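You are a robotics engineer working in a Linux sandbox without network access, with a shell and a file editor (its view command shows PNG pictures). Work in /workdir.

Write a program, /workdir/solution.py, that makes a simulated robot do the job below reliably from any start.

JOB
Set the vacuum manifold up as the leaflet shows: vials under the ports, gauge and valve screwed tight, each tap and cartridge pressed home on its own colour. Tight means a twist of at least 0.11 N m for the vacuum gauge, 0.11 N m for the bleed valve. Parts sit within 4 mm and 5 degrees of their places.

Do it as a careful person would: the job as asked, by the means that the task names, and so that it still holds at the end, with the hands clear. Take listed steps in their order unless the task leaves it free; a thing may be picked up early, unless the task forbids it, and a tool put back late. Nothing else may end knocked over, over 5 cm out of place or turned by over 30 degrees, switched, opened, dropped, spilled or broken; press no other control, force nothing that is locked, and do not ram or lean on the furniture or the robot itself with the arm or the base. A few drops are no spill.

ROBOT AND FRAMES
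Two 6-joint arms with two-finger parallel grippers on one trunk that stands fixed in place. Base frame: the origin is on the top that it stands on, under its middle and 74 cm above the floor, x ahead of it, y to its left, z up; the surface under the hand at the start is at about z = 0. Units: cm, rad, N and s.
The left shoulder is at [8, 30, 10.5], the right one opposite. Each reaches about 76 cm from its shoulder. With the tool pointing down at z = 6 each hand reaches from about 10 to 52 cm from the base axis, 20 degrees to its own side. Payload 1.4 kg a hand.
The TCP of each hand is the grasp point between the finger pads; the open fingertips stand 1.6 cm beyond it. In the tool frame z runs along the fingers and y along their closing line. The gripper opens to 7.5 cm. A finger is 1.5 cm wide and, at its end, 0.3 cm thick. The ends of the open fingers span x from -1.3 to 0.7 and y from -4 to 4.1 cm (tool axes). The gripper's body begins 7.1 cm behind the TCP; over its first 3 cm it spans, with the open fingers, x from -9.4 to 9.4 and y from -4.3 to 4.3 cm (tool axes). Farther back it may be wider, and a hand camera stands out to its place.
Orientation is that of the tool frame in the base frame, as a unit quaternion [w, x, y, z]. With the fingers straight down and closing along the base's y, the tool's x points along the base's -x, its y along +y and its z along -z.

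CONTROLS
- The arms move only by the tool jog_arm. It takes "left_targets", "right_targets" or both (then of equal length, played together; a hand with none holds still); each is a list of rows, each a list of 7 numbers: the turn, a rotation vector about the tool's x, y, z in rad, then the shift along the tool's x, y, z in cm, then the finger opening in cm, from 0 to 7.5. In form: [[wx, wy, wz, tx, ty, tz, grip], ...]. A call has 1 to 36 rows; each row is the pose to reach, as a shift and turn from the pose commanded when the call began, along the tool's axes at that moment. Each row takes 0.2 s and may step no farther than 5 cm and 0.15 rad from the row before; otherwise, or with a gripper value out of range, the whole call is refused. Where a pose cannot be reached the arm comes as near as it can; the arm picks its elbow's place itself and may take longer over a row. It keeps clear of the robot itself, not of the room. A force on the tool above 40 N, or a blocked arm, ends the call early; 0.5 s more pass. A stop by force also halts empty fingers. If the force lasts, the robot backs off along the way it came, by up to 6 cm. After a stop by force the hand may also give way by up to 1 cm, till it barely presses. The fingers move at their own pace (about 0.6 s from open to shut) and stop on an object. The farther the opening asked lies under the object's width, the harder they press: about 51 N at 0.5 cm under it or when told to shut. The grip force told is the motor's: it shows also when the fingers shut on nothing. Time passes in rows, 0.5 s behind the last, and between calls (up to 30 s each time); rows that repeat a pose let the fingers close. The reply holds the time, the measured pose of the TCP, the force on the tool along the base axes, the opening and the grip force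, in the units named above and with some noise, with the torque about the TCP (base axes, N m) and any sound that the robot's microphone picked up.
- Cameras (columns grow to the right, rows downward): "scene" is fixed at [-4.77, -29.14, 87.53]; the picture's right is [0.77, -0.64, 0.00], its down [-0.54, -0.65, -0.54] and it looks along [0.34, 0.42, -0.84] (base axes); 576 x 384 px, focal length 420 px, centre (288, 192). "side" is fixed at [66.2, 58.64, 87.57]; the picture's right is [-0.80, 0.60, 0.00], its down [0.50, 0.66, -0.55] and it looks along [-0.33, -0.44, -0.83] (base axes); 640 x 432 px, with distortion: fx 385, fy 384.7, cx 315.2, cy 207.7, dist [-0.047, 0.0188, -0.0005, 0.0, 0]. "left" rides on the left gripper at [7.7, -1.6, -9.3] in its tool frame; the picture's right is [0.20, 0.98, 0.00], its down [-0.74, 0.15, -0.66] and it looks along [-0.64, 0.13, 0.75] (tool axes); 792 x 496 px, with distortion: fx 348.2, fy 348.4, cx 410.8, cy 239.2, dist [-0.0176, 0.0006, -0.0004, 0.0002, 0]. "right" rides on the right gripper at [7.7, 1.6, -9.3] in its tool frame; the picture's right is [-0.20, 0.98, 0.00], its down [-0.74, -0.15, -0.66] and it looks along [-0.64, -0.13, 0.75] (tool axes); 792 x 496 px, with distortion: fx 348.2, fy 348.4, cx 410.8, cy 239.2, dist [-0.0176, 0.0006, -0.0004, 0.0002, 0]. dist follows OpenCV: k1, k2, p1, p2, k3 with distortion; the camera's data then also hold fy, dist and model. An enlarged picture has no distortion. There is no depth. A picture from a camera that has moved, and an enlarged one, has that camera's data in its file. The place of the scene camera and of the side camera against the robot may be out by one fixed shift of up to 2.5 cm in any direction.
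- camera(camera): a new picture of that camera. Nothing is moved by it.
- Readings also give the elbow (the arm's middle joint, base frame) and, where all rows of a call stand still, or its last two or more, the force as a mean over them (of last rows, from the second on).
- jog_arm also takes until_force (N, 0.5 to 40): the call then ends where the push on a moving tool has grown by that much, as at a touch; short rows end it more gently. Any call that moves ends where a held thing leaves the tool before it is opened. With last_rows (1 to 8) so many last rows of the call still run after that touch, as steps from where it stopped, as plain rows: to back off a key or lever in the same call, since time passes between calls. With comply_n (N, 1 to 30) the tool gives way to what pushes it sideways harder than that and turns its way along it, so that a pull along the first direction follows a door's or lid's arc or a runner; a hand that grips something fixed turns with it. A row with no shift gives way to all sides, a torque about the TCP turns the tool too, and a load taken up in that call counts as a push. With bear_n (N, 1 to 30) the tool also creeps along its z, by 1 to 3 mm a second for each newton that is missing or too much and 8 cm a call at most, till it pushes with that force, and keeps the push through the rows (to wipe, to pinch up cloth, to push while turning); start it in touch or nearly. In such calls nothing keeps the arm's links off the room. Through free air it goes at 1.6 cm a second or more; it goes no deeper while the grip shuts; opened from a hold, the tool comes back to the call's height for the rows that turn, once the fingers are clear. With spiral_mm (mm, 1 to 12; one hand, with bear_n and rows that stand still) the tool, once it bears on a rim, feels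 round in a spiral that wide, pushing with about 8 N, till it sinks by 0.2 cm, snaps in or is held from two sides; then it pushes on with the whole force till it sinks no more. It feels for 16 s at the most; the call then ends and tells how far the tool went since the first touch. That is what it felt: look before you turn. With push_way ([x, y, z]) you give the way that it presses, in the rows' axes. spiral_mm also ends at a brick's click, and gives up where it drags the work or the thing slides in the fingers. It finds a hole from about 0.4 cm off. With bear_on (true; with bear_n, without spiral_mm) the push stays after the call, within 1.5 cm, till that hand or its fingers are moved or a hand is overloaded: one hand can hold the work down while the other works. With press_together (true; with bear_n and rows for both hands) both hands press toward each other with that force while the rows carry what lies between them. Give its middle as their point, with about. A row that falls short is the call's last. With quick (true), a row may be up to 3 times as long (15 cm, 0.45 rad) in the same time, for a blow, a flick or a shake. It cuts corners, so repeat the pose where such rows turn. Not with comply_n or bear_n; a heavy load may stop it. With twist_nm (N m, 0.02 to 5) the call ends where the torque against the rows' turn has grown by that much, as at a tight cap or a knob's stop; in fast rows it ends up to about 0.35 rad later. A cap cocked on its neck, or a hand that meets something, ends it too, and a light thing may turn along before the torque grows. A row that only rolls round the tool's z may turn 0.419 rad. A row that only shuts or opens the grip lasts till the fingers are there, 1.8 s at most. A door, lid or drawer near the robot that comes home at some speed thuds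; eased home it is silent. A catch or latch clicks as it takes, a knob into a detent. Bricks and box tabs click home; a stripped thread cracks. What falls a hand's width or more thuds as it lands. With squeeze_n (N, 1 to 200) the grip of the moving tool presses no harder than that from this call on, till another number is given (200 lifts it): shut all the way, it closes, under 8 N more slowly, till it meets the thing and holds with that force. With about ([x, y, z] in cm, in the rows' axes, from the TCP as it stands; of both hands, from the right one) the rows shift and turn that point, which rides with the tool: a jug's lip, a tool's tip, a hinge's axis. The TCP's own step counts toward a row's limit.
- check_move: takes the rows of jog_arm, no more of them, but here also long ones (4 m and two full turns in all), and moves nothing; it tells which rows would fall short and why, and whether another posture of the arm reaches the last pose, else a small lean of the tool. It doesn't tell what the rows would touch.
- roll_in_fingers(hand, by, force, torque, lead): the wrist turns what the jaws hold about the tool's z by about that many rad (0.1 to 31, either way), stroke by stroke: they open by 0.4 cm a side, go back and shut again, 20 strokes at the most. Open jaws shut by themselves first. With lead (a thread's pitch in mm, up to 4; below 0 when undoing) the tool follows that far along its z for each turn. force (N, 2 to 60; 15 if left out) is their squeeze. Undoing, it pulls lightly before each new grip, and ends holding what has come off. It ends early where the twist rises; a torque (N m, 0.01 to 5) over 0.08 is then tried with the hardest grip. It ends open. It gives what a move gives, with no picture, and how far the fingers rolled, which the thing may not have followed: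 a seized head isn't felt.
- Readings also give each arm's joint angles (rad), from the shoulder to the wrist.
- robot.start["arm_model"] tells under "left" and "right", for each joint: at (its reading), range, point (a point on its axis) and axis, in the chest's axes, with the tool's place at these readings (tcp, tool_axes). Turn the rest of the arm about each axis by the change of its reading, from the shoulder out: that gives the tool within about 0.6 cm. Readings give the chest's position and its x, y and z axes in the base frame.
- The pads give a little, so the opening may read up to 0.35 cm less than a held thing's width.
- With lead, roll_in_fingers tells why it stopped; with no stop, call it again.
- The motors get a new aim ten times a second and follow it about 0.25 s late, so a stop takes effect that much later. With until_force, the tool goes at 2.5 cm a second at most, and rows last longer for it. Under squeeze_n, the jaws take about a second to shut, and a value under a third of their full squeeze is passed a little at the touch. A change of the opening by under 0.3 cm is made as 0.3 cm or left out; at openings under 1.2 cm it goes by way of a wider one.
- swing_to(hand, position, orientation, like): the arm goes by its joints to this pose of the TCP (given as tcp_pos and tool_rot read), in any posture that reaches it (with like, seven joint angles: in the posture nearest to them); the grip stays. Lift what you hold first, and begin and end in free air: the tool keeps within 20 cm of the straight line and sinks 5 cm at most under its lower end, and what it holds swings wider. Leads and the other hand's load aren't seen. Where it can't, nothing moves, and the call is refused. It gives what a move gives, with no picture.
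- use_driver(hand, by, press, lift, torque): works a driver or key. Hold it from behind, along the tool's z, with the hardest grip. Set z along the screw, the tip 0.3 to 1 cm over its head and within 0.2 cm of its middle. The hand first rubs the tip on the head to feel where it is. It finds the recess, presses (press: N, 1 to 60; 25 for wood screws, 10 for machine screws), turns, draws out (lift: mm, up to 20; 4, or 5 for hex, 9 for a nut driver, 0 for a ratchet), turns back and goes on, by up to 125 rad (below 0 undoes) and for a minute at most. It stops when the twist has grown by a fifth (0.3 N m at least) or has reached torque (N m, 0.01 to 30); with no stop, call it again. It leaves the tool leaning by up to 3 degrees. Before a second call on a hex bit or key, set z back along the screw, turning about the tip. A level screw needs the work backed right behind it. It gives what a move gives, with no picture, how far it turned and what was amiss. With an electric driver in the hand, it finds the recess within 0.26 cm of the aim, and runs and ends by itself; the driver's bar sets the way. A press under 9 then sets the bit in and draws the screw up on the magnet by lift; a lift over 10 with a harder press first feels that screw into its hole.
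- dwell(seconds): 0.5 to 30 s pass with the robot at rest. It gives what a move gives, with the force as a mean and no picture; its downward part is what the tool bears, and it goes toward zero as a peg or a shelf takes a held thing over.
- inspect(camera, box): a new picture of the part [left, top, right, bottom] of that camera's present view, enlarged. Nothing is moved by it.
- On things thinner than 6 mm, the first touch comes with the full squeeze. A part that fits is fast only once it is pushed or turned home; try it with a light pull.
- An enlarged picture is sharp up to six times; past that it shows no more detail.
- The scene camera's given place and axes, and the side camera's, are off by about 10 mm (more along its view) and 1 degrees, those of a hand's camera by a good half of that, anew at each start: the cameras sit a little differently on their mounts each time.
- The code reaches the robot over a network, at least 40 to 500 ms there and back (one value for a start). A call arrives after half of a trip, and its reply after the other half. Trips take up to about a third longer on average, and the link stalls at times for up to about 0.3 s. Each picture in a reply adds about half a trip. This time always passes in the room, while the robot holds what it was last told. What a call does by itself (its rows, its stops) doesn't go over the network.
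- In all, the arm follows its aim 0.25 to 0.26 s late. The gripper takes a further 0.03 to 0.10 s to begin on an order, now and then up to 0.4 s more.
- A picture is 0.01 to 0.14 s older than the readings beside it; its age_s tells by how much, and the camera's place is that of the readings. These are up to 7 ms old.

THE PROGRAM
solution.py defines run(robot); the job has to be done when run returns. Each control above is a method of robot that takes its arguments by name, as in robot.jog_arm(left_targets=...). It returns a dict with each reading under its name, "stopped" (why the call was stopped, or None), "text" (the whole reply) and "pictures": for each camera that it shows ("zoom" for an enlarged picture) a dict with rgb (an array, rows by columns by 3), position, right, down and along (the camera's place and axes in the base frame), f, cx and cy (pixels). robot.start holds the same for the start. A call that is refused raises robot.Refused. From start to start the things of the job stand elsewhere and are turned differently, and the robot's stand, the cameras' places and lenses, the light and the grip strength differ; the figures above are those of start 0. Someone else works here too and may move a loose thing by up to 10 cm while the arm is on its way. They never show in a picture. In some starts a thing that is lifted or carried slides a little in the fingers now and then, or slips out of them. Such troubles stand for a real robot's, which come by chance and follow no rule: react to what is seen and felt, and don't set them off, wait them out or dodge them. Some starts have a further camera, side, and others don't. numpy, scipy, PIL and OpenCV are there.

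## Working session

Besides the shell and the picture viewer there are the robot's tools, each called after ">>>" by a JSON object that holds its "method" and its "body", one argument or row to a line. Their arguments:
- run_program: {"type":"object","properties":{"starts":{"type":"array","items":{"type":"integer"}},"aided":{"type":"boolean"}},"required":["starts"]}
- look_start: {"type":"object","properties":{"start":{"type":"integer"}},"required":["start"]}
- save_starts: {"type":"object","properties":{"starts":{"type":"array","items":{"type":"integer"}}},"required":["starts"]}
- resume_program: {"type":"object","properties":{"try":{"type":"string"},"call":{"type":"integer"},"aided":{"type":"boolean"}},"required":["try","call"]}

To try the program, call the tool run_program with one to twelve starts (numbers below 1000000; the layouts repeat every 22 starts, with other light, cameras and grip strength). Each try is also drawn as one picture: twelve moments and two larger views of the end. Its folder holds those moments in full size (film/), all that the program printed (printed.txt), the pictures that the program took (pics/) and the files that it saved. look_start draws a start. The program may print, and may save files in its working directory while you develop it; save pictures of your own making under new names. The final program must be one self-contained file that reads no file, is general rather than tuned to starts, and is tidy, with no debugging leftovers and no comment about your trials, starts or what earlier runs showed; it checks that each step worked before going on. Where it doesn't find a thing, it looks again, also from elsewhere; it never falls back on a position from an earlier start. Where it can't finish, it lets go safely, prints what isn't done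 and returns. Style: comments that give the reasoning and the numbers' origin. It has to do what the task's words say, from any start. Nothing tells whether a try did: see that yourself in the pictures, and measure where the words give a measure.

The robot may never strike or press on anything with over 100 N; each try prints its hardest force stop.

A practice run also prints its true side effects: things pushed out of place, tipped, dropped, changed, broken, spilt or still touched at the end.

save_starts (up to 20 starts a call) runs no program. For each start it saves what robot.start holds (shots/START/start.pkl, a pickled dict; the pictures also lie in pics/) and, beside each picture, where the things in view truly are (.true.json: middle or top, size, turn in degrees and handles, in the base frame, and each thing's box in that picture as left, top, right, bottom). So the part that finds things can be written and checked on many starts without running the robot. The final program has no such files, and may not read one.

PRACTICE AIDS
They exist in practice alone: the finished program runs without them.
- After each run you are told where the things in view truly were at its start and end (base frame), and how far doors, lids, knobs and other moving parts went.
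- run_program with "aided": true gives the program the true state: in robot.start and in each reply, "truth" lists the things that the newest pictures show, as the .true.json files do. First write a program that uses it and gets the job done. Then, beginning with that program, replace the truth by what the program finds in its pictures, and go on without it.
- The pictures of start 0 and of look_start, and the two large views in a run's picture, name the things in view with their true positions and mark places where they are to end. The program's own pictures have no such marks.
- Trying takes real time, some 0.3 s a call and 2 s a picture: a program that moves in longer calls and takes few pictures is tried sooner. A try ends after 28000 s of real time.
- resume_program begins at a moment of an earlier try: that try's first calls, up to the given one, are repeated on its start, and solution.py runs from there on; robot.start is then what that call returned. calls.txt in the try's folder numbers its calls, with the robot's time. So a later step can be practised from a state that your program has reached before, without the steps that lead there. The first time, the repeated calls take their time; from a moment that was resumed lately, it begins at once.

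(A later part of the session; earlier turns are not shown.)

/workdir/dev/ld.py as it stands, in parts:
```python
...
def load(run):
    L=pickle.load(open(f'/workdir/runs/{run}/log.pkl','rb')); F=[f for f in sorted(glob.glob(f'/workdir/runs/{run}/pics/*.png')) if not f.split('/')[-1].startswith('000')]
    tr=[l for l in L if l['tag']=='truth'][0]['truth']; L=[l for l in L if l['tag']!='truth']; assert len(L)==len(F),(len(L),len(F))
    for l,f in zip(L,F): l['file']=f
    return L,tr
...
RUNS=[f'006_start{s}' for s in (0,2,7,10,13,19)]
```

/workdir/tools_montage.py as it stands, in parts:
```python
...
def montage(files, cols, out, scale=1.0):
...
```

```bash
cd /workdir; cat src/a_geom.py; cat src/b_vision.py
```

```text
import os
os.environ.setdefault("OPENBLAS_NUM_THREADS", "1")      # the matrices are small: threads only cost time

import cv2
import numpy as np
from scipy.spatial import ConvexHull
from scipy.spatial.transform import Rotation

cv2.setNumThreads(1)
PI = np.pi
EX, EY, EZ = np.eye(3)
norm = np.linalg.norm


# ======================================================================================
# Poses (4 x 4, cm). A twist is [turn x y z, shift x y z]. All of it works on stacks too.
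# ======================================================================================

def unit(v):
    v = np.asarray(v, float)
    return v / np.maximum(norm(v, axis=-1, keepdims=True), 1e-12)


def skew(v):
    v = np.asarray(v, float)
    S = np.zeros(v.shape[:-1] + (3, 3))
    S[..., 2, 1], S[..., 0, 2], S[..., 1, 0] = v[..., 0], v[..., 1], v[..., 2]
    return S - np.swapaxes(S, -1, -2)


def rot(v):
    """Rotation matrix of a rotation vector."""
    v = np.asarray(v, float)
    angle = norm(v, axis=-1)[..., None, None]
    S = skew(unit(v))
    return np.eye(3) + np.sin(angle) * S + (1 - np.cos(angle)) * (S @ S)


def pose(R=np.eye(3), p=(0, 0, 0)):
    R, p = np.asarray(R, float), np.asarray(p, float)
    M = np.zeros(np.broadcast_shapes(R.shape[:-2], p.shape[:-1]) + (4, 4))
    M[..., :3, :3], M[..., :3, 3], M[..., 3, 3] = R, p, 1
    return M


def shift(*p):
    return pose(p=p[0] if len(p) == 1 else p)


def turn(axis, angle):
    return pose(rot(np.multiply.outer(angle, axis)))


def flat(x, y, yaw=0.0, z=0.0):
    return shift(x, y, z) @ turn(EZ, yaw)


def yaw_of(M):
    return np.arctan2(M[..., 1, 0], M[..., 0, 0])


def wrap(angle):
    return (angle + PI) % (2 * PI) - PI


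def inv(M):
    R = np.swapaxes(M[..., :3, :3], -1, -2)
    return pose(R, -(R @ M[..., :3, 3:])[..., 0])


def apply(M, P):
    """Points (n x 3) moved by a pose, or by each of a stack of poses."""
    P = np.asarray(P, float)
    if P.ndim == 1:
        return M[..., :3, :3] @ P + M[..., :3, 3]
    return P @ np.swapaxes(M[..., :3, :3], -1, -2) + M[..., None, :3, 3]


def from_twist(v):
    v = np.asarray(v, float)
    return pose(rot(v[..., :3]), v[..., 3:])


def to_twist(M):
    turns = Rotation.from_matrix(M[..., :3, :3].reshape(-1, 3, 3)).as_rotvec()
    return np.concatenate([turns.reshape(M.shape[:-2] + (3,)), M[..., :3, 3]], -1)


def adjoint(M):
    """Takes a small twist in the frame M to the same motion in the frame that M is given in."""
    A = np.zeros(M.shape[:-2] + (6, 6))
    A[..., :3, :3] = A[..., 3:, 3:] = M[..., :3, :3]
    A[..., 3:, :3] = skew(M[..., :3, 3]) @ M[..., :3, :3]
    return A


def frame(z, x, p=(0, 0, 0)):
    """The pose with this z axis whose x axis is as near to x as may be."""
    z = unit(z)
    y = unit(np.cross(z, x))
    return pose(np.stack(np.broadcast_arrays(np.cross(y, z), y, z), -1), p)


def angle_between(a, b):
    return np.arccos(np.clip((unit(a) * unit(b)).sum(-1), -1, 1))


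def spread(turns, shifts):
    """Covariance of a twist from its standard deviations (degrees, cm), each one number or three."""
    return np.diag(np.r_[np.radians(np.broadcast_to(turns, 3)), np.broadcast_to(shifts, 3)] ** 2)


# ======================================================================================
# The arms as drawn. Lengths and limits are read off robot.start["arm_model"].
# q = base yaw, shoulder, elbow, wrist pitch, wrist yaw, roll; all zero points the arm up.
# ======================================================================================

SIDES = {"left": 1, "right": -1}
UPPER, FORE, FORE_BEND, WRIST = 26.4, 25.224, 0.2402, 7.4
TCP_OFFSET = np.array([4.4, 0, 16.63])                  # from where the last two axes cross
LINKS = np.array([[6, 30, 10.5], [2, 0, 0], [0, 0, UPPER],
                  [-FORE * np.sin(FORE_BEND), 0, FORE * np.cos(FORE_BEND)], [0, 0, WRIST], [0, 0, 0]])
AXES = [2, 1, 1, 1, 0, 2]
Q_LOW = np.array([-2.583, -1.535, 0.035, -1.535, -1.535, -2.059])
Q_HIGH = np.array([2.583, 2.059, 3.054, 1.535, 1.535, 2.059])


def joints_of(side, reading):
    j, s = np.asarray(reading, float), SIDES[side]
    return np.array([-s * j[0], j[1], j[3], j[4], -s * (j[5] - PI / 2), -s * j[6]])


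def reading_of(side, q):
    s = SIDES[side]
    return [float(v) for v in (-s * q[0], q[1], 0, q[2], q[3], PI / 2 - s * q[4], -s * q[5])]


def chain(side, q, flaws=None):
    """Frames of the six links and of the tool. flaws: a small pose error before each joint."""
    q = np.asarray(q, float)
    frames, M = [], np.eye(4)
    for j, axis in enumerate(AXES):
        step = shift(LINKS[j] * [1, SIDES[side], 1])
        J = np.zeros(q.shape[:-1] + (4, 4))
        a, b = (axis + 1) % 3, (axis + 2) % 3
        J[..., axis, axis] = J[..., 3, 3] = 1
        J[..., a, a] = J[..., b, b] = np.cos(q[..., j])
        J[..., b, a] = np.sin(q[..., j])
        J[..., a, b] = -J[..., b, a]
        M = M @ (step if flaws is None else step @ flaws[j]) @ J
        frames.append(M)
    return frames + [M @ shift(TCP_OFFSET)]


def forward(side, q):
    return chain(side, q)[-1]


def inverse(side, M):
    """Joint angles for tool poses (elbow up) and the least room to a limit (rad; below 0: no reach)."""
    R = M[..., :3, :3]
    W = M[..., :3, 3] - R @ TCP_OFFSET - LINKS[0] * [1, SIDES[side], 1]
    yaw = np.arctan2(W[..., 1], W[..., 0])
    c, s = np.cos(yaw), np.sin(yaw)
    ahead = c[..., None] * R[..., 0, :] + s[..., None] * R[..., 1, :]      # rows of R in the arm's plane
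    across = c[..., None] * R[..., 1, :] - s[..., None] * R[..., 0, :]
    swing = -np.arcsin(np.clip(across[..., 2], -1, 1))
    pitch = (np.arctan2(ahead[..., 2], R[..., 2, 2]) + 1.2) % (2 * PI) - 1.2
    roll = np.arctan2(across[..., 0], across[..., 1])
    r = np.hypot(W[..., 0], W[..., 1]) - LINKS[1, 0] - WRIST * np.sin(pitch)
    h = W[..., 2] - WRIST * np.cos(pitch)
    cos = (r * r + h * h - UPPER ** 2 - FORE ** 2) / (2 * UPPER * FORE)
    bend = np.arccos(np.clip(cos, -1, 1))
    shoulder = np.arctan2(r, h) - np.arctan2(FORE * np.sin(bend), UPPER + FORE * np.cos(bend))
    q = np.stack([yaw, shoulder, bend + FORE_BEND, pitch - shoulder - bend - FORE_BEND, swing, roll], -1)
    room = np.minimum(q - Q_LOW, Q_HIGH - q).min(-1)
    # A nearly straight elbow, or a wrist near the base axis, makes the joints race: count both as limits.
    return q, np.minimum.reduce([room, (0.97 - cos) * 2, (np.hypot(W[..., 0], W[..., 1]) - 7) / 20])
from a_geom import *  #dev


# ======================================================================================
# Pictures, shapes, and the fit of a shape's edges to pictures
# ======================================================================================

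# Brightness and two colour differences. They are linear in R, G, B, so blur does not move an edge.
OPPONENT = np.array([[1 / 3, 1 / 3, 1 / 3], [0.7, -0.7, 0], [0.4, 0.4, -0.8]], np.float32)
LIGHT, DARK, ANY = EX, -EX, np.zeros(3)                 # what lies inside an edge, against outside


def tint(rgb):
    v = OPPONENT @ np.array(rgb, float)
    return unit([0, v[1], v[2]])


COLOURS = {"red": tint([175, 30, 30]), "yellow": tint([205, 165, 25]), "green": tint([30, 125, 60]),
           "blue": tint([25, 65, 165]), "purple": tint([105, 45, 150])}       # in the ports' order
BRASS = tint([170, 115, 20])


class Picture:
    """One picture with its camera's data. pose is the best knowledge of where the camera stood."""

    def __init__(self, data, balance=None):
        self.rgb = data["rgb"]
        self.f, self.fy = data["f"], data.get("fy", data["f"])
        self.centre = np.array([data["cx"], data["cy"]])
        self.dist = np.array(data.get("dist", np.zeros(5)), float)
        u, _, v = np.linalg.svd(np.array([data["right"], data["down"], data["along"]]).T)
        self.given = self.pose = pose(u @ v, data["position"])
        self.size = np.array(self.rgb.shape[1::-1])
        self.balance = self.grey_balance() if balance is None else balance
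        self.side = self.q = self.opening = None
        self._image = None

    def grey_balance(self):
        """Gains that make the bench, which fills most of a picture, grey."""
        px = self.rgb[::6, ::6].reshape(-1, 3).astype(float)
        grey = (px.min(1) > 0.6 * px.max(1)) & (px.max(1) < 250) & (px.mean(1) > np.percentile(px.mean(1), 40))
        middle = np.median(px[grey], 0) if grey.sum() > 50 else np.ones(3)
        return (middle.mean() / middle).astype(np.float32)

    @property
    def image(self):
        if self._image is None:
            smooth = cv2.GaussianBlur(self.rgb.astype(np.float32), (0, 0), 0.7)
            self._image = cv2.transform(smooth, OPPONENT * self.balance)
        return self._image

    def forget(self):
        self._image = None

    def pixels(self, P):
        """Pixels of points given in the camera's frame."""
        z = np.maximum(P[..., 2], 0.3)
        x, y = np.clip(P[..., 0] / z, -3, 3), np.clip(P[..., 1] / z, -3, 3)
        k1, k2, p1, p2, _ = self.dist
        r = x * x + y * y
        g = 1 + r * (k1 + k2 * r)
        return np.stack([self.f * (x * g + 2 * p1 * x * y + p2 * (r + 2 * x * x)),
                         self.fy * (y * g + p1 * (r + 2 * y * y) + 2 * p2 * x * y)], -1) + self.centre

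    def project(self, P):
        return self.pixels((np.asarray(P, float) - self.pose[:3, 3]) @ self.pose[:3, :3])

    def inside(self, uv, border=3):
        return ((uv > border) & (uv < self.size - 1 - border)).all(-1)

    def rays(self, uv):
        K = np.array([[self.f, 0, self.centre[0]], [0, self.fy, self.centre[1]], [0, 0, 1]])
        xy = cv2.undistortPoints(np.asarray(uv, float).reshape(-1, 1, 2), K, self.dist)[:, 0]
        return unit(np.c_[xy, np.ones(len(xy))] @ self.pose[:3, :3].T)

    def on_level(self, uv, z):
        d = self.rays(uv)
        return self.pose[:3, 3] + d * ((z - self.pose[2, 3]) / np.minimum(d[:, 2], -0.02))[:, None]


def sample(image, uv):
    """The image's values at pixels uv (rows x columns x 2), interpolated."""
    return cv2.remap(image, np.ascontiguousarray(uv, np.float32), None, cv2.INTER_LINEAR,
                     borderMode=cv2.BORDER_REPLICATE)


class Solid:
    """A convex body, as the planes that bound it: normals . p <= offsets."""

    def __init__(self, normals, offsets, centre, radius):
        self.normals, self.offsets, self.centre, self.radius = normals, offsets, np.asarray(centre, float), radius

    def moved(self, M):
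        normals = self.normals @ M[:3, :3].T
        return Solid(normals, self.offsets + normals @ M[:3, 3], apply(M, self.centre), self.radius)

    def gap(self, P):
        """Distance of points from the body (too small beside its corners); below 0 inside."""
        return (P @ self.normals.T - self.offsets).max(-1)

    def hides(self, P, eye, skin=0.03):
        """Which of the points lie behind the body, shrunk by skin, as seen from eye."""
        start = P @ self.normals.T - self.offsets + skin
        slope = (eye - P) @ self.normals.T
        t = -start / np.where(np.abs(slope) < 1e-9, 1e-9, slope)
        return np.where(slope < 0, t, 0).max(-1, initial=0) < np.where(slope >= 0, t, 1).min(-1, initial=1)


def box(x, y, z):
    low, high = np.array([x, y, z], float).T
    return Solid(np.r_[np.eye(3), -np.eye(3)], np.r_[high, -low], (low + high) / 2, norm(high - low) / 2)


def cone(z0, z1, r0, r1=None, x=0.0, y=0.0, faces=16):
    """A cylinder or cut cone along z."""
    r1 = r0 if r1 is None else r1
    a = np.arange(faces) * 2 * PI / faces
    sides = unit(np.c_[np.cos(a), np.sin(a), np.full(faces, (r0 - r1) / (z1 - z0))])
    offsets = (sides * np.c_[x + r0 * np.cos(a), y + r0 * np.sin(a), np.full(faces, z0)]).sum(1)
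    return Solid(np.r_[sides, [EZ, -EZ]], np.r_[offsets, z1, -z0], [x, y, (z0 + z1) / 2],
                 np.hypot((z1 - z0) / 2, max(r0, r1)))


def hull(points):
    points = np.asarray(points, float)
    planes = np.unique(ConvexHull(points).equations.round(6), axis=0)
    return Solid(planes[:, :3], -planes[:, 3], points.mean(0), norm(points - points.mean(0), axis=1).max())


def hidden(solids, P, eye, skin=0.03):
    out = np.zeros(len(P), bool)
    ray = P - eye
    length = np.maximum((ray * ray).sum(1), 1e-9)
    for s in solids:
        t = np.clip(ray @ (s.centre - eye) / length, 0, 1)
        near = np.flatnonzero(~out & (norm(eye + t[:, None] * ray - s.centre, axis=1) < s.radius))
        if len(near):
            out[near] = s.hides(P[near], eye, skin)
    return out


# An edge is a table with a row for each point on it: place, tangent, the way out, what lies inside.
def edge_rows(P, tangent, out, look):
    return np.hstack([np.broadcast_to(v, P.shape) for v in (P, tangent, out, look)])


def line(a, b, n, out=EZ, look=ANY):
    a, b = np.array(a, float), np.array(b, float)
    return edge_rows(a + np.outer((np.arange(n) + 0.5) / n, b - a), unit(b - a), out, look)


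def circle(x, y, z, r, n, look=ANY):
    a = (np.arange(n) + 0.5) * 2 * PI / n
    out = np.c_[np.cos(a), np.sin(a), np.zeros(n)]
    return edge_rows([x, y, z] + r * out, np.cross(EZ, out), out, look)


def rectangle(x, y, z, step, look=ANY, corner=0.0):
    rows = []
    for k, out in ((0, -1), (1, 1)):
        rows.append(line([x[0] + corner, y[k], z], [x[1] - corner, y[k], z], max(2, round((x[1] - x[0]) / step)),
                         out * EY, look))
        rows.append(line([x[k], y[0] + corner, z], [x[k], y[1] - corner, z], max(2, round((y[1] - y[0]) / step)),
                         out * EX, look))
    return np.vstack(rows)


def flanks(eye, z0, z1, r0, r1, n, look=ANY, x=0.0, y=0.0):
    """The two outlines of a cone along z, as seen from eye."""
    v = eye - [x, y, z0]
    cos = (r0 + (r1 - r0) / (z1 - z0) * v[2]) / max(np.hypot(v[0], v[1]), 1e-6)
    if abs(cos) >= 0.98:
        return np.zeros((0, 12))
    rows = []
    for a in np.arctan2(v[1], v[0]) + np.arccos(cos) * np.array([-1, 1]):
        out = np.array([np.cos(a), np.sin(a), 0])
        rows.append(line([x, y, z0] + r0 * out, [x, y, z1] + r1 * out, n, out, look))
    return np.vstack(rows)


class Shape:
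    """A thing's solids and edges in its own frame. curved(eye) gives the edges that depend on the view."""

    def __init__(self, solids, edges=(), curved=None):
        self.solids, self.curved = list(solids), curved
        self.edges = np.vstack([np.zeros((0, 12)), *edges])

    def seen_from(self, eye):
        rows = self.edges if self.curved is None else np.vstack([self.edges, self.curved(eye)])
        return rows[~hidden(self.solids, rows[:, :3], eye)]

    def placed(self, M):
        return [s.moved(M) for s in self.solids]


class Outline:
    """The edges of a shape at pose M that a picture should show: pixels, normals and looks."""

    def __init__(self, picture, shape, M, screens=()):
        self.picture = picture
        rows = shape.seen_from(apply(inv(M), picture.pose[:3, 3]))
        self.all = len(rows)
        to_camera = inv(picture.pose) @ M
        P = apply(to_camera, rows[:, :3])
        keep = (P[:, 2] > 2) & picture.inside(picture.pixels(P))
        keep[keep] = ~hidden(screens, apply(M, rows[keep, :3]), picture.pose[:3, 3], -0.1)
        self.rows = rows[keep]
        self.points, self.look = self.rows[:, :3], self.rows[:, 9:]
        self.place(M)

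    def place(self, M):
        to_camera = inv(self.picture.pose) @ M
        self.uv, along, out = self.picture.pixels(apply(to_camera, np.vstack(
            [self.points, self.points + 0.01 * self.rows[:, 3:6], self.points + 0.01 * self.rows[:, 6:9]]))
        ).reshape(3, -1, 2)
        normal = unit((along - self.uv)[:, ::-1] * [1, -1])
        self.normal = normal * np.where((normal * (out - self.uv)).sum(1) < 0, -1, 1)[:, None]

    def contrast(self, reach, step=0.5):
        """How well the picture shows each edge at offsets along its normal (1: a fair edge)."""
        gap = max(1, round(1 / step))
        offsets = np.arange(-round(reach / step) - gap, round(reach / step) + gap + 1) * step
        v = sample(self.picture.image, self.uv[:, None] + offsets[:, None] * self.normal[:, None])
        change = v[:, :-2 * gap] - v[:, 2 * gap:]
        strength = np.where(self.look.any(1)[:, None], (change * self.look[:, None]).sum(2), norm(change, axis=2))
        # A fair edge steps by 5 % of the brightness round it, and by more than the grain.
        return offsets[gap:-gap], strength / (2.5 + 0.05 * v[:, gap:-gap, 0])

    def match(self, reach, faint=1.0):
        """For each point the offset (px) of the edge that it most likely is, and whether there is one."""
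        offsets, c = self.contrast(reach + 0.5, max(0.5, reach / 16))
        peak = (c[:, 1:-1] >= c[:, :-2]) & (c[:, 1:-1] > c[:, 2:]) & (c[:, 1:-1] > faint)
        merit = peak * np.sqrt(np.abs(c[:, 1:-1])) * np.exp(-0.5 * (offsets[1:-1] / (0.7 * reach)) ** 2)
        k, i = np.arange(len(c)), merit.argmax(1) + 1
        a, b, d = c[k, i - 1], c[k, i], c[k, i + 1]
        fine = 0.5 * (a - d) / np.minimum(a - 2 * b + d, -1e-6) * (offsets[1] - offsets[0])
        return offsets[i] + np.clip(fine, -1, 1), peak.any(1)

    def jacobian(self, M):
        """Pixels along the normal for each unit of a twist in the shape's frame."""
        to_camera = inv(self.picture.pose) @ M
        P = apply(to_camera, self.points)
        g = self.normal * self.picture.f / P[:, 2:]
        g = np.c_[g, -(g * P[:, :2]).sum(1) / P[:, 2]] @ to_camera[:3, :3]
        return np.c_[np.cross(self.points, g), g]


class Fit:
    """pose; info: what the pictures tell about it; seen: edge points in view; score: the share found."""

    def __init__(self, M, info, seen, score):
        self.pose, self.info, self.seen, self.score = M, info, seen, score


def fit(shape, M, pictures, prior, reaches=(8, 5, 3, 2), screens=lambda picture: (), faint=1.0, mean=None):
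    """Move a shape from M till its edges lie on the pictures' edges. prior: covariance round mean (or M)."""
    mean = M if mean is None else mean
    stiffness = np.linalg.inv(prior)
    info, seen, found = np.zeros((6, 6)), 0, 0
    for n, reach in enumerate(reaches):
        if n % 2 == 0:
            outlines = [o for o in (Outline(p, shape, M, screens(p)) for p in pictures) if len(o.points) > 3]
        if not outlines:
            return Fit(M, np.zeros((6, 6)), 0, 0.0)
        J, error, seen = [], [], 0
        for o in outlines:
            o.place(M)
            offset, ok = o.match(reach, faint)
            J.append(o.jacobian(M)[ok])
            error.append(offset[ok])
            seen += len(ok)
        J, error = np.vstack(J), np.concatenate(error)
        back, x = to_twist(inv(M) @ mean), np.zeros(6)
        # Neighbouring points err alike, so each counts as no better than 1.5 px.
        for width in np.array([2, 1.4, 1, 1, 1]) * max(0.5, reach / 4):
            weight = 1 / (1 + ((error - J @ x) / width) ** 2) ** 2 / max(1.5, reach / 2) ** 2
            info = J.T @ (J * weight[:, None])
            x = np.linalg.solve(info + stiffness, J.T @ (weight * error) + stiffness @ back)
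        M = M @ from_twist(x)
        found = (np.abs(error - J @ x) < reaches[-1] / 2).sum()
    return Fit(M, info, seen, found / max(seen, 1))


def slide(shape, M, picture, reach, screens=(), faint=1.0, keep=1):
    """Poses that show the shape slid across the picture (by up to reach px) onto the best matches."""
    o = Outline(picture, shape, M, screens)
    if len(o.points) < 8:
        return [M]
    step = max(1.5, reach / 14)
    grid = np.arange(-reach, reach + 0.1, step)
    moves = np.stack(np.meshgrid(grid, grid), -1).reshape(-1, 2)
    pick = slice(None, None, max(1, len(o.points) // 150))
    uv, normal, look = o.uv[pick] + moves[:, None], o.normal[pick] * step * 0.8, o.look[pick]
    a, b = sample(picture.image, uv - normal), sample(picture.image, uv + normal)
    c = np.where(look.any(1), ((a - b) * look).sum(2), 0.6 * norm(a - b, axis=2))
    merit = np.tanh(np.maximum(c, -2) / (2.5 + 0.025 * (a + b)[..., 0]) / (3 * faint)).mean(1)
    middle = apply(inv(picture.pose) @ M, o.points.mean(0))
    out = []
    for _ in range(keep):
        best = moves[merit.argmax()]
        merit[norm(moves - best, axis=1) < 3 * step] = -1
        out.append(shift(picture.pose[:3, :2] @ best * middle[2] / picture.f) @ M)
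    return out
```

```bash
cd /workdir; cat dev/exp0.py; cat dev/ld.py; cat solution.py
```

```text
import sys,pickle,time,numpy as np
from kin0 import *
CAM={'left':T(rv([-0.6005,-0.487,1.304]),[7.75,-1.59,-9.33]),'right':T(rv([-0.5155,-0.6316,1.690]),[7.75,1.6,-9.25])}
HAND=np.array([[0,4,1.6],[0,-4,1.6],[11,0,-9],[-9.4,0,-8],[0,6,-8],[0,-6,-8]])
def views(side,target,n,rng,dist=(17,38),zmin=13):
    out=[]
    while len(out)<n:
        q=rng.uniform(LO+0.1,HI-0.1); q[4]*=0.6
        s=1 if side=='left' else -1
        q[0]=np.arctan2(target[1]-30*s,target[0]-6)+rng.uniform(-.7,.7)
        M=fk(side,q); P=HAND@M[:3,:3].T+M[:3,3]
        if P[:,2].min()<zmin or P[:,0].max()>50 or P[:,0].min()<10 or (P[:,1]*s).min()<-8: continue
        C=M@CAM[side]; p=C[:3,:3].T@(np.array(target)-C[:3,3])
        if not dist[0]<p[2]<dist[1] or abs(p[0]/p[2])>0.5 or not -0.4<p[1]/p[2]<-0.05: continue
        if C[2,3]<18 or ik(side,M) is None: continue
        out.append(q)
    o=[out.pop(0)]
    while out: o.append(out.pop(int(np.argmin([np.abs(q-o[-1]).max() for q in out]))))
    return o
def swing(robot,side,M):
    return robot.swing_to(hand=side,position=M[:3,3].tolist(),orientation=quat(M[:3,:3]).tolist())
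inv=np.linalg.inv
class Bot:
    def __init__(s,robot):
        s.r=robot; s.last=robot.start; s.q={}; s.grip={'left':7.5,'right':7.5}; s.log=[]
        for side in('left','right'):
            q=toq(side,robot.start[side+'_joint angles']); q[1]-=0.35; q[3]-=0.25; q[2]-=0.0
            s.last=swing(robot,side,fk(side,q)); s.q[side]=q
    def read(s,side): return toq(side,s.last[side+'_joint angles'])
    def play(s,side,Q,grip=None,**k):
        if grip is not None: s.grip[side]=grip
        for i in range(0,len(Q),36):
            A=inv(fk(side,s.q[side])); rows=[]
            for q in Q[i:i+36]:
                D=A@fk(side,q); rows.append([*map(float,Rot.from_matrix(D[:3,:3]).as_rotvec()),*map(float,D[:3,3]),s.grip[side]])
            s.last=s.r.jog_arm(**{side+'_targets':rows},**k); s.q[side]=Q[i:i+36][-1]
            if s.last['stopped']: print('STOP',s.last['stopped']); return s.last
        return s.last
    def line(s,side,a,b,step=4,rot=0.13):
        n=1
        while True:
            Q=[a+(b-a)*t for t in np.linspace(0,1,n+1)]; F=[fk(side,q) for q in Q]
            D=[inv(x)@y for x,y in zip(F,F[1:])]
            k=max(max(np.linalg.norm(d[:3,3])/step,Rot.from_matrix(d[:3,:3]).magnitude()/rot) for d in D)
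            if k<=1: return Q[1:],F
            n=int(np.ceil(n*k))
    def goto(s,side,q,zmin=12.5):
        Q,F=s.line(side,s.q[side],q)
        if min((HAND@M[:3,:3].T+M[:3,3])[:,2].min() for M in F)<zmin:
            m=(s.q[side]+q)/2; m[1:4]=[-0.2,1.4,1.1]
            Q=s.line(side,s.q[side],m)[0]+s.line(side,m,q)[0]
        return s.play(side,Q+[q])
    def shot(s,side,tag,box=None):
        p=s.r.camera(camera=side) if box is None else s.r.inspect(camera=side,box=[float(b) for b in box])
        pic=list(p['pictures'].values())[0]
        s.log.append(dict(side=side,tag=tag,zoom=box is not None,cmd=s.q.get(side),r={k:v for k,v in s.last.items() if k not in('pictures','truth','text')},pic={k:v for k,v in pic.items() if k!='rgb'},truth=p.get('truth')))
        return p
def lookq(side,target,rng,dist,elev=(15,80),zmin=13,tries=4000,az=None):
    s=1 if side=='left' else -1; target=np.array(target,float)
    for _ in range(tries):
        a=rng.uniform(-np.pi,np.pi) if az is None else rng.uniform(*az); e=np.radians(rng.uniform(*elev)); d=np.array([np.cos(a)*np.cos(e),np.sin(a)*np.cos(e),-np.sin(e)])
        x=np.cross(d,rng.normal(size=3)); x/=np.linalg.norm(x); R=np.array([x,np.cross(d,x),d]).T@Rx(-0.3)
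        M=T(R,target-d*rng.uniform(*dist))@inv(CAM[side]); P=HAND@M[:3,:3].T+M[:3,3]
        if P[:,2].min()<zmin or P[:,0].max()>48 or P[:,0].min()<12 or (P[:,1]*s).min()<-14 or (P[:,1]*s).max()>(70 if s>0 else 37): continue
        q=ik(side,M,0.06)
        if q is None or abs(q[4])>1.1: continue
        E=frames(side,q)
        if s<0 and min(f[1,3] for f in E)<-36 or E[2][0,3]<-8 or abs(E[2][1,3])<12 and E[2][0,3]<10: continue
        return q
import pickle,glob,cv2,numpy as np
def load(run):
    L=pickle.load(open(f'/workdir/runs/{run}/log.pkl','rb')); F=[f for f in sorted(glob.glob(f'/workdir/runs/{run}/pics/*.png')) if not f.split('/')[-1].startswith('000')]
    tr=[l for l in L if l['tag']=='truth'][0]['truth']; L=[l for l in L if l['tag']!='truth']; assert len(L)==len(F),(len(L),len(F))
    for l,f in zip(L,F): l['file']=f
    return L,tr
def pic(l): return dict(l['pic'],rgb=cv2.imread(l['file'])[...,::-1].copy())
RUNS=[f'006_start{s}' for s in (0,2,7,10,13,19)]
import sys; sys.path.insert(0,'/workdir/dev')
from exp0 import *
from vis0 import Cam
def run(robot):
    b=Bot(robot); rng=np.random.default_rng(2)
    HOME={'left':np.array([0.9,-0.2,1.4,1.1,0,0]),'right':np.array([0,-0.5,1.5,1.1,0,0])}
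    try:
        for s in HOME: b.goto(s,HOME[s])
        tr={}
        def note(p):
            for t in p['truth']: tr[t['name'] if 'vial' not in t['name'] else 'vial%.0f'%t['centre'][0]]=t
        note(robot.start); sc=Cam(robot.start['pictures']['scene'])
        for P in ([45,15,0],[25,10,0],[40,-20,0],[25,-20,0]):
            u=sc.proj(P); w=sc.f/np.linalg.norm(sc.M[:3,3]-P)*16; note(b.shot('scene','sc',np.clip([u[0]-w*1.5,u[1]-w,u[0]+w*1.5,u[1]+w],0,[576,384,576,384])))
        b.log.append(dict(tag='truth',truth=tr)); c=tr['manifold cover']['centre']; shift=-27 if c[1]<28 else 0
        names=[n for n in tr if 'gauge' in n or 'valve' in n]+['red manifold tap','yellow manifold tap','green cartridge',[n for n in tr if 'vial' in n][0]]
        for side in('left','right'):
            jobs=[]
            for n in names+['manifold cover','manifold tube rack','manifold tank']:
                if n not in tr: continue
                p=tr[n]['centre']; big=n.startswith('manifold')
                if (p[1]>0)!=(side=='left'): continue
                for k in range(6 if big else 3):
                    q=lookq(side,p,rng,(28,45) if big else (22,34),(18,35) if k%3==0 else (30,85))
                    if q is not None: jobs.append((q,n,p,14 if big else 5))
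            for k in range(16 if side=='left' else 0): jobs.append((lookq(side,[c[0],c[1],3],rng,(18,42),(25,90)),'cal cover',None,0))
            for k in range(10 if side=='left' else 24): jobs.append((lookq(side,[40,-8+shift,2],rng,(20,48),(25,90)),'cal blocks',None,0))
            for k in range(8 if side=='right' else 0): jobs.append((lookq(side,[c[0],c[1],3],rng,(18,55),(20,90)),'cal cover',None,0))
            jobs=[j for j in jobs if j[0] is not None]
            while jobs:
                q,n,p,w=jobs.pop(int(np.argmin([np.abs(j[0]-b.q[side]).max() for j in jobs])))
                b.goto(side,q); pic=b.shot(side,n)
                if p is not None and w<10:
                    bx=[t['box'] for t in pic['truth'] if 'box' in t and np.allclose(t['centre'],p,atol=0.3)]
                    u=np.array(bx[0]).reshape(2,2).mean(0) if bx else Cam(pic['pictures'][side]).proj(p)
                    u=np.clip(u,[90,56],[700,440]); b.shot(side,n,[u[0]-88,u[1]-55,u[0]+88,u[1]+55])
            b.goto(side,HOME[side])
        # the hands look at each other
        if c[1]>43 and c[1]<44:
          for a,o in(('left','right'),):
            for R,g in ((Ry(np.pi*.75),7.5),(Ry(np.pi*.75),0),(Ry(np.pi*.75)@Rz(1.57),7.5),(Ry(np.pi*.75)@Rz(-1.57),7.5),(Ry(np.pi*.75)@Rz(-1.57),2.)):
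                M=T(R,[40,14,27]); q=ik(a,M); b.grip[a]=g; b.goto(a,q)
                t=M[:3,3]-R[:,2]*7
                if b.log[-1]['tag']!='hand': b.goto(o,lookq(o,t,rng,(32,36),(-3,3),az=(1.45,1.6),tries=20000))
                b.play(a,[q]*3); b.shot(o,'hand',[230,20,590,245]); b.shot(a,'hand')
    finally:
        pickle.dump(b.log,open('log.pkl','wb'))
```

View /workdir/start0/pics/000_scene.png

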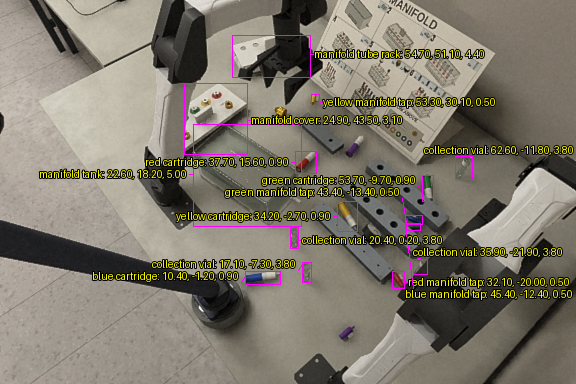

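```bash
cd /workdir; cat tools_montage.py; cd dev; python3 -c "
from ld import *
for r in RUNS:
    L,tr=load(r)
    from collections import Counter
    print(r,len(L),dict(Counter((l['side'][0],l['tag'].replace('manifold ','')) for l in L)))
"; cat m5.py
```

```text
import sys, cv2, numpy as np
def montage(files, cols, out, scale=1.0):
    ims=[cv2.imread(f) for f in files]
    ims=[cv2.resize(i,None,fx=scale,fy=scale,interpolation=cv2.INTER_CUBIC if scale>1 else cv2.INTER_AREA) for i in ims]
    h=max(i.shape[0] for i in ims); w=max(i.shape[1] for i in ims)
    rows=(len(ims)+cols-1)//cols
    M=np.zeros((rows*h,cols*w,3),np.uint8)
    for k,i in enumerate(ims):
        r,c=divmod(k,cols); M[r*h:r*h+i.shape[0],c*w:c*w+i.shape[1]]=i
        cv2.putText(M,'/'.join(files[k].split('/')[-3:]),(c*w+5,r*h+15),cv2.FONT_HERSHEY_SIMPLEX,0.45,(0,255,255),1)
    cv2.imwrite(out,M)
if __name__=='__main__':
    montage(sys.argv[4:],int(sys.argv[2]),sys.argv[1],float(sys.argv[3]))
006_start0 104 {('s', 'sc'): 4, ('l', 'cal cover'): 16, ('l', 'cover'): 4, ('l', 'tube rack'): 6, ('l', 'yellow tap'): 6, ('l', 'cal blocks'): 10, ('r', 'cal blocks'): 24, ('r', 'vial36'): 6, ('r', 'green cartridge'): 6, ('r', 'red tap'): 4, ('r', 'cal cover'): 8, ('r', 'hand'): 5, ('l', 'hand'): 5}
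006_start2 87 {('s', 'sc'): 4, ('l', 'tube rack'): 6, ('l', 'cal cover'): 16, ('l', 'cover'): 4, ('l', 'cal blocks'): 10, ('r', 'yellow tap'): 4, ('r', 'vial39'): 6, ('r', 'cal blocks'): 24, ('r', 'cal cover'): 8, ('r', 'tank'): 5}
006_start7 87 {('s', 'sc'): 4, ('l', 'cal cover'): 8, ('l', 'tank'): 5, ('l', 'cal blocks'): 10, ('l', 'tube rack'): 6, ('r', 'vial35'): 6, ('r', 'yellow tap'): 4, ('r', 'red tap'): 6, ('r', 'cal blocks'): 24, ('r', 'cal cover'): 8, ('r', 'green cartridge'): 6}
006_start10 84 {('s', 'sc'): 4, ('l', 'cal cover'): 16, ('l', 'cover'): 6, ('l', 'yellow tap'): 6, ('l', 'tank'): 4, ('l', 'cal blocks'): 10, ('l', 'tube rack'): 6, ('r', 'cal blocks'): 24, ('r', 'red tap'): 4, ('r', 'green cartridge'): 4}
006_start13 88 {('s', 'sc'): 4, ('l', 'tube rack'): 6, ('l', 'cal cover'): 16, ('l', 'tank'): 5, ('l', 'cal blocks'): 10, ('l', 'cover'): 1, ('r', 'green cartridge'): 4, ('r', 'cal blocks'): 24, ('r', 'yellow tap'): 4, ('r', 'vial57'): 6, ('r', 'cal cover'): 8}
006_start19 89 {('s', 'sc'): 4, ('l', 'tube rack'): 6, ('l', 'cal cover'): 16, ('l', 'cal blocks'): 10, ('r', 'cal blocks'): 24, ('r', 'yellow tap'): 6, ('r', 'tank'): 3, ('r', 'green cartridge'): 6, ('r', 'red tap'): 6, ('r', 'cal cover'): 8}
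import pickle
from vis0 import *
from m2 import *
from ld import *
from exp0 import CAM
V=[]
for r in RUNS:
    L,tr=load(r); t=tr['manifold cover']; O=T(Rz(np.radians(t['yaw'])),[*t['centre'][:2],3.6])
    for l in L:
        if l['zoom'] or 'cover' not in l['tag']: continue
        cam=Cam(pic(l)); B=blobs(cam.rgb); R3=np.array([[(k-2)*3.8,-2.4,0] for k in range(5)]); CO=inv(cam.M)@O
        uv=cam.pc(ap(CO,R3)); best=None
        for k in range(5):
            for b in B[k]:
                sh=np.array(b)-uv[k]; m=[(j,min(B[j],key=lambda c:np.linalg.norm(c-uv[j]-sh))) for j in range(5) if B[j]]
                m=[(j,c) for j,c in m if np.linalg.norm(c-uv[j]-sh)<15]
                if np.linalg.norm(sh)<90 and (best is None or len(m)>len(best)): best=m
        if best is None or len(best)<4: continue
        J=[j for j,c in best]; U=np.array([c for j,c in best])
        x=least_squares(lambda x:np.r_[(cam.pc(ap(se3(x)@CO,R3[J]))-U).ravel()/2,x[:3]/0.06,x[3:]/1],np.zeros(6)).x
        lab=cv2.cvtColor(cv2.GaussianBlur(cam.rgb.astype(np.float32)/255,(0,0),0.7),cv2.COLOR_RGB2Lab)
        CO,ms,sc=fit(cam,lab,se3(x)@CO,G0,(8,6,4,3,2)); cam.rgb=None
        if sc>0.55: V.append(dict(s=r,side=l['side'],cam=cam,CO=CO,ms=ms,sc=sc,r=l['r'],cmd=l['cmd'],O=O))
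pickle.dump(V,open('V2.pkl','wb'))
for r in RUNS:
  for side in ('left','right'):
    W=[v for v in V if v['s']==r and v['side']==side]
    if len(W)<3: continue
    for v in W: v['q']=toq(side,v['r'][side+'_joint angles'])
    def res(x,raw=False):
        E=np.array([un3(inv(v['CO'])@inv(fk(side,v['q']+x[:6])@CAM[side]@se3(x[6:12]))@v['O']@T(np.eye(3),x[12:15])) for v in W])
        return E if raw else np.r_[(E/([.004]*3+[.08]*3)).ravel(),x/([.08]*6+[.01]*3+[.5]*3+[.6]*3)]
    x=np.zeros(15)
    for i in range(4):
        f=res(x); x=x-np.linalg.lstsq(np.array([(res(x+1e-5*e)-f)/1e-5 for e in np.eye(15)]).T,f,rcond=None)[0]
    E=res(x,True); print(r,side,len(W),np.degrees(x[:9]).round(1),x[9:].round(1),np.degrees(E[:,:3].std(0)).round(2),E[:,3:].std(0).round(2))
```

```bash
cd /workdir; rm -f v/*.png; cd dev; python3 -c "
from ld import *
import sys; sys.path.insert(0,'..')
from tools_montage import montage
L,tr=load('006_start0')
f=[l['file'] for l in L if l['tag']=='cal blocks']
montage([f[i] for i in (0,4,12,20)],2,'../v/a.png',1.0)
f=[l['file'] for l in L if l['tag']=='hand' and l['zoom']]+[l['file'] for l in L if l['tag']=='hand' and not l['zoom']][:1]
montage(f,2,'../v/b.png',1.0)
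"
```

```text
(no output)
```

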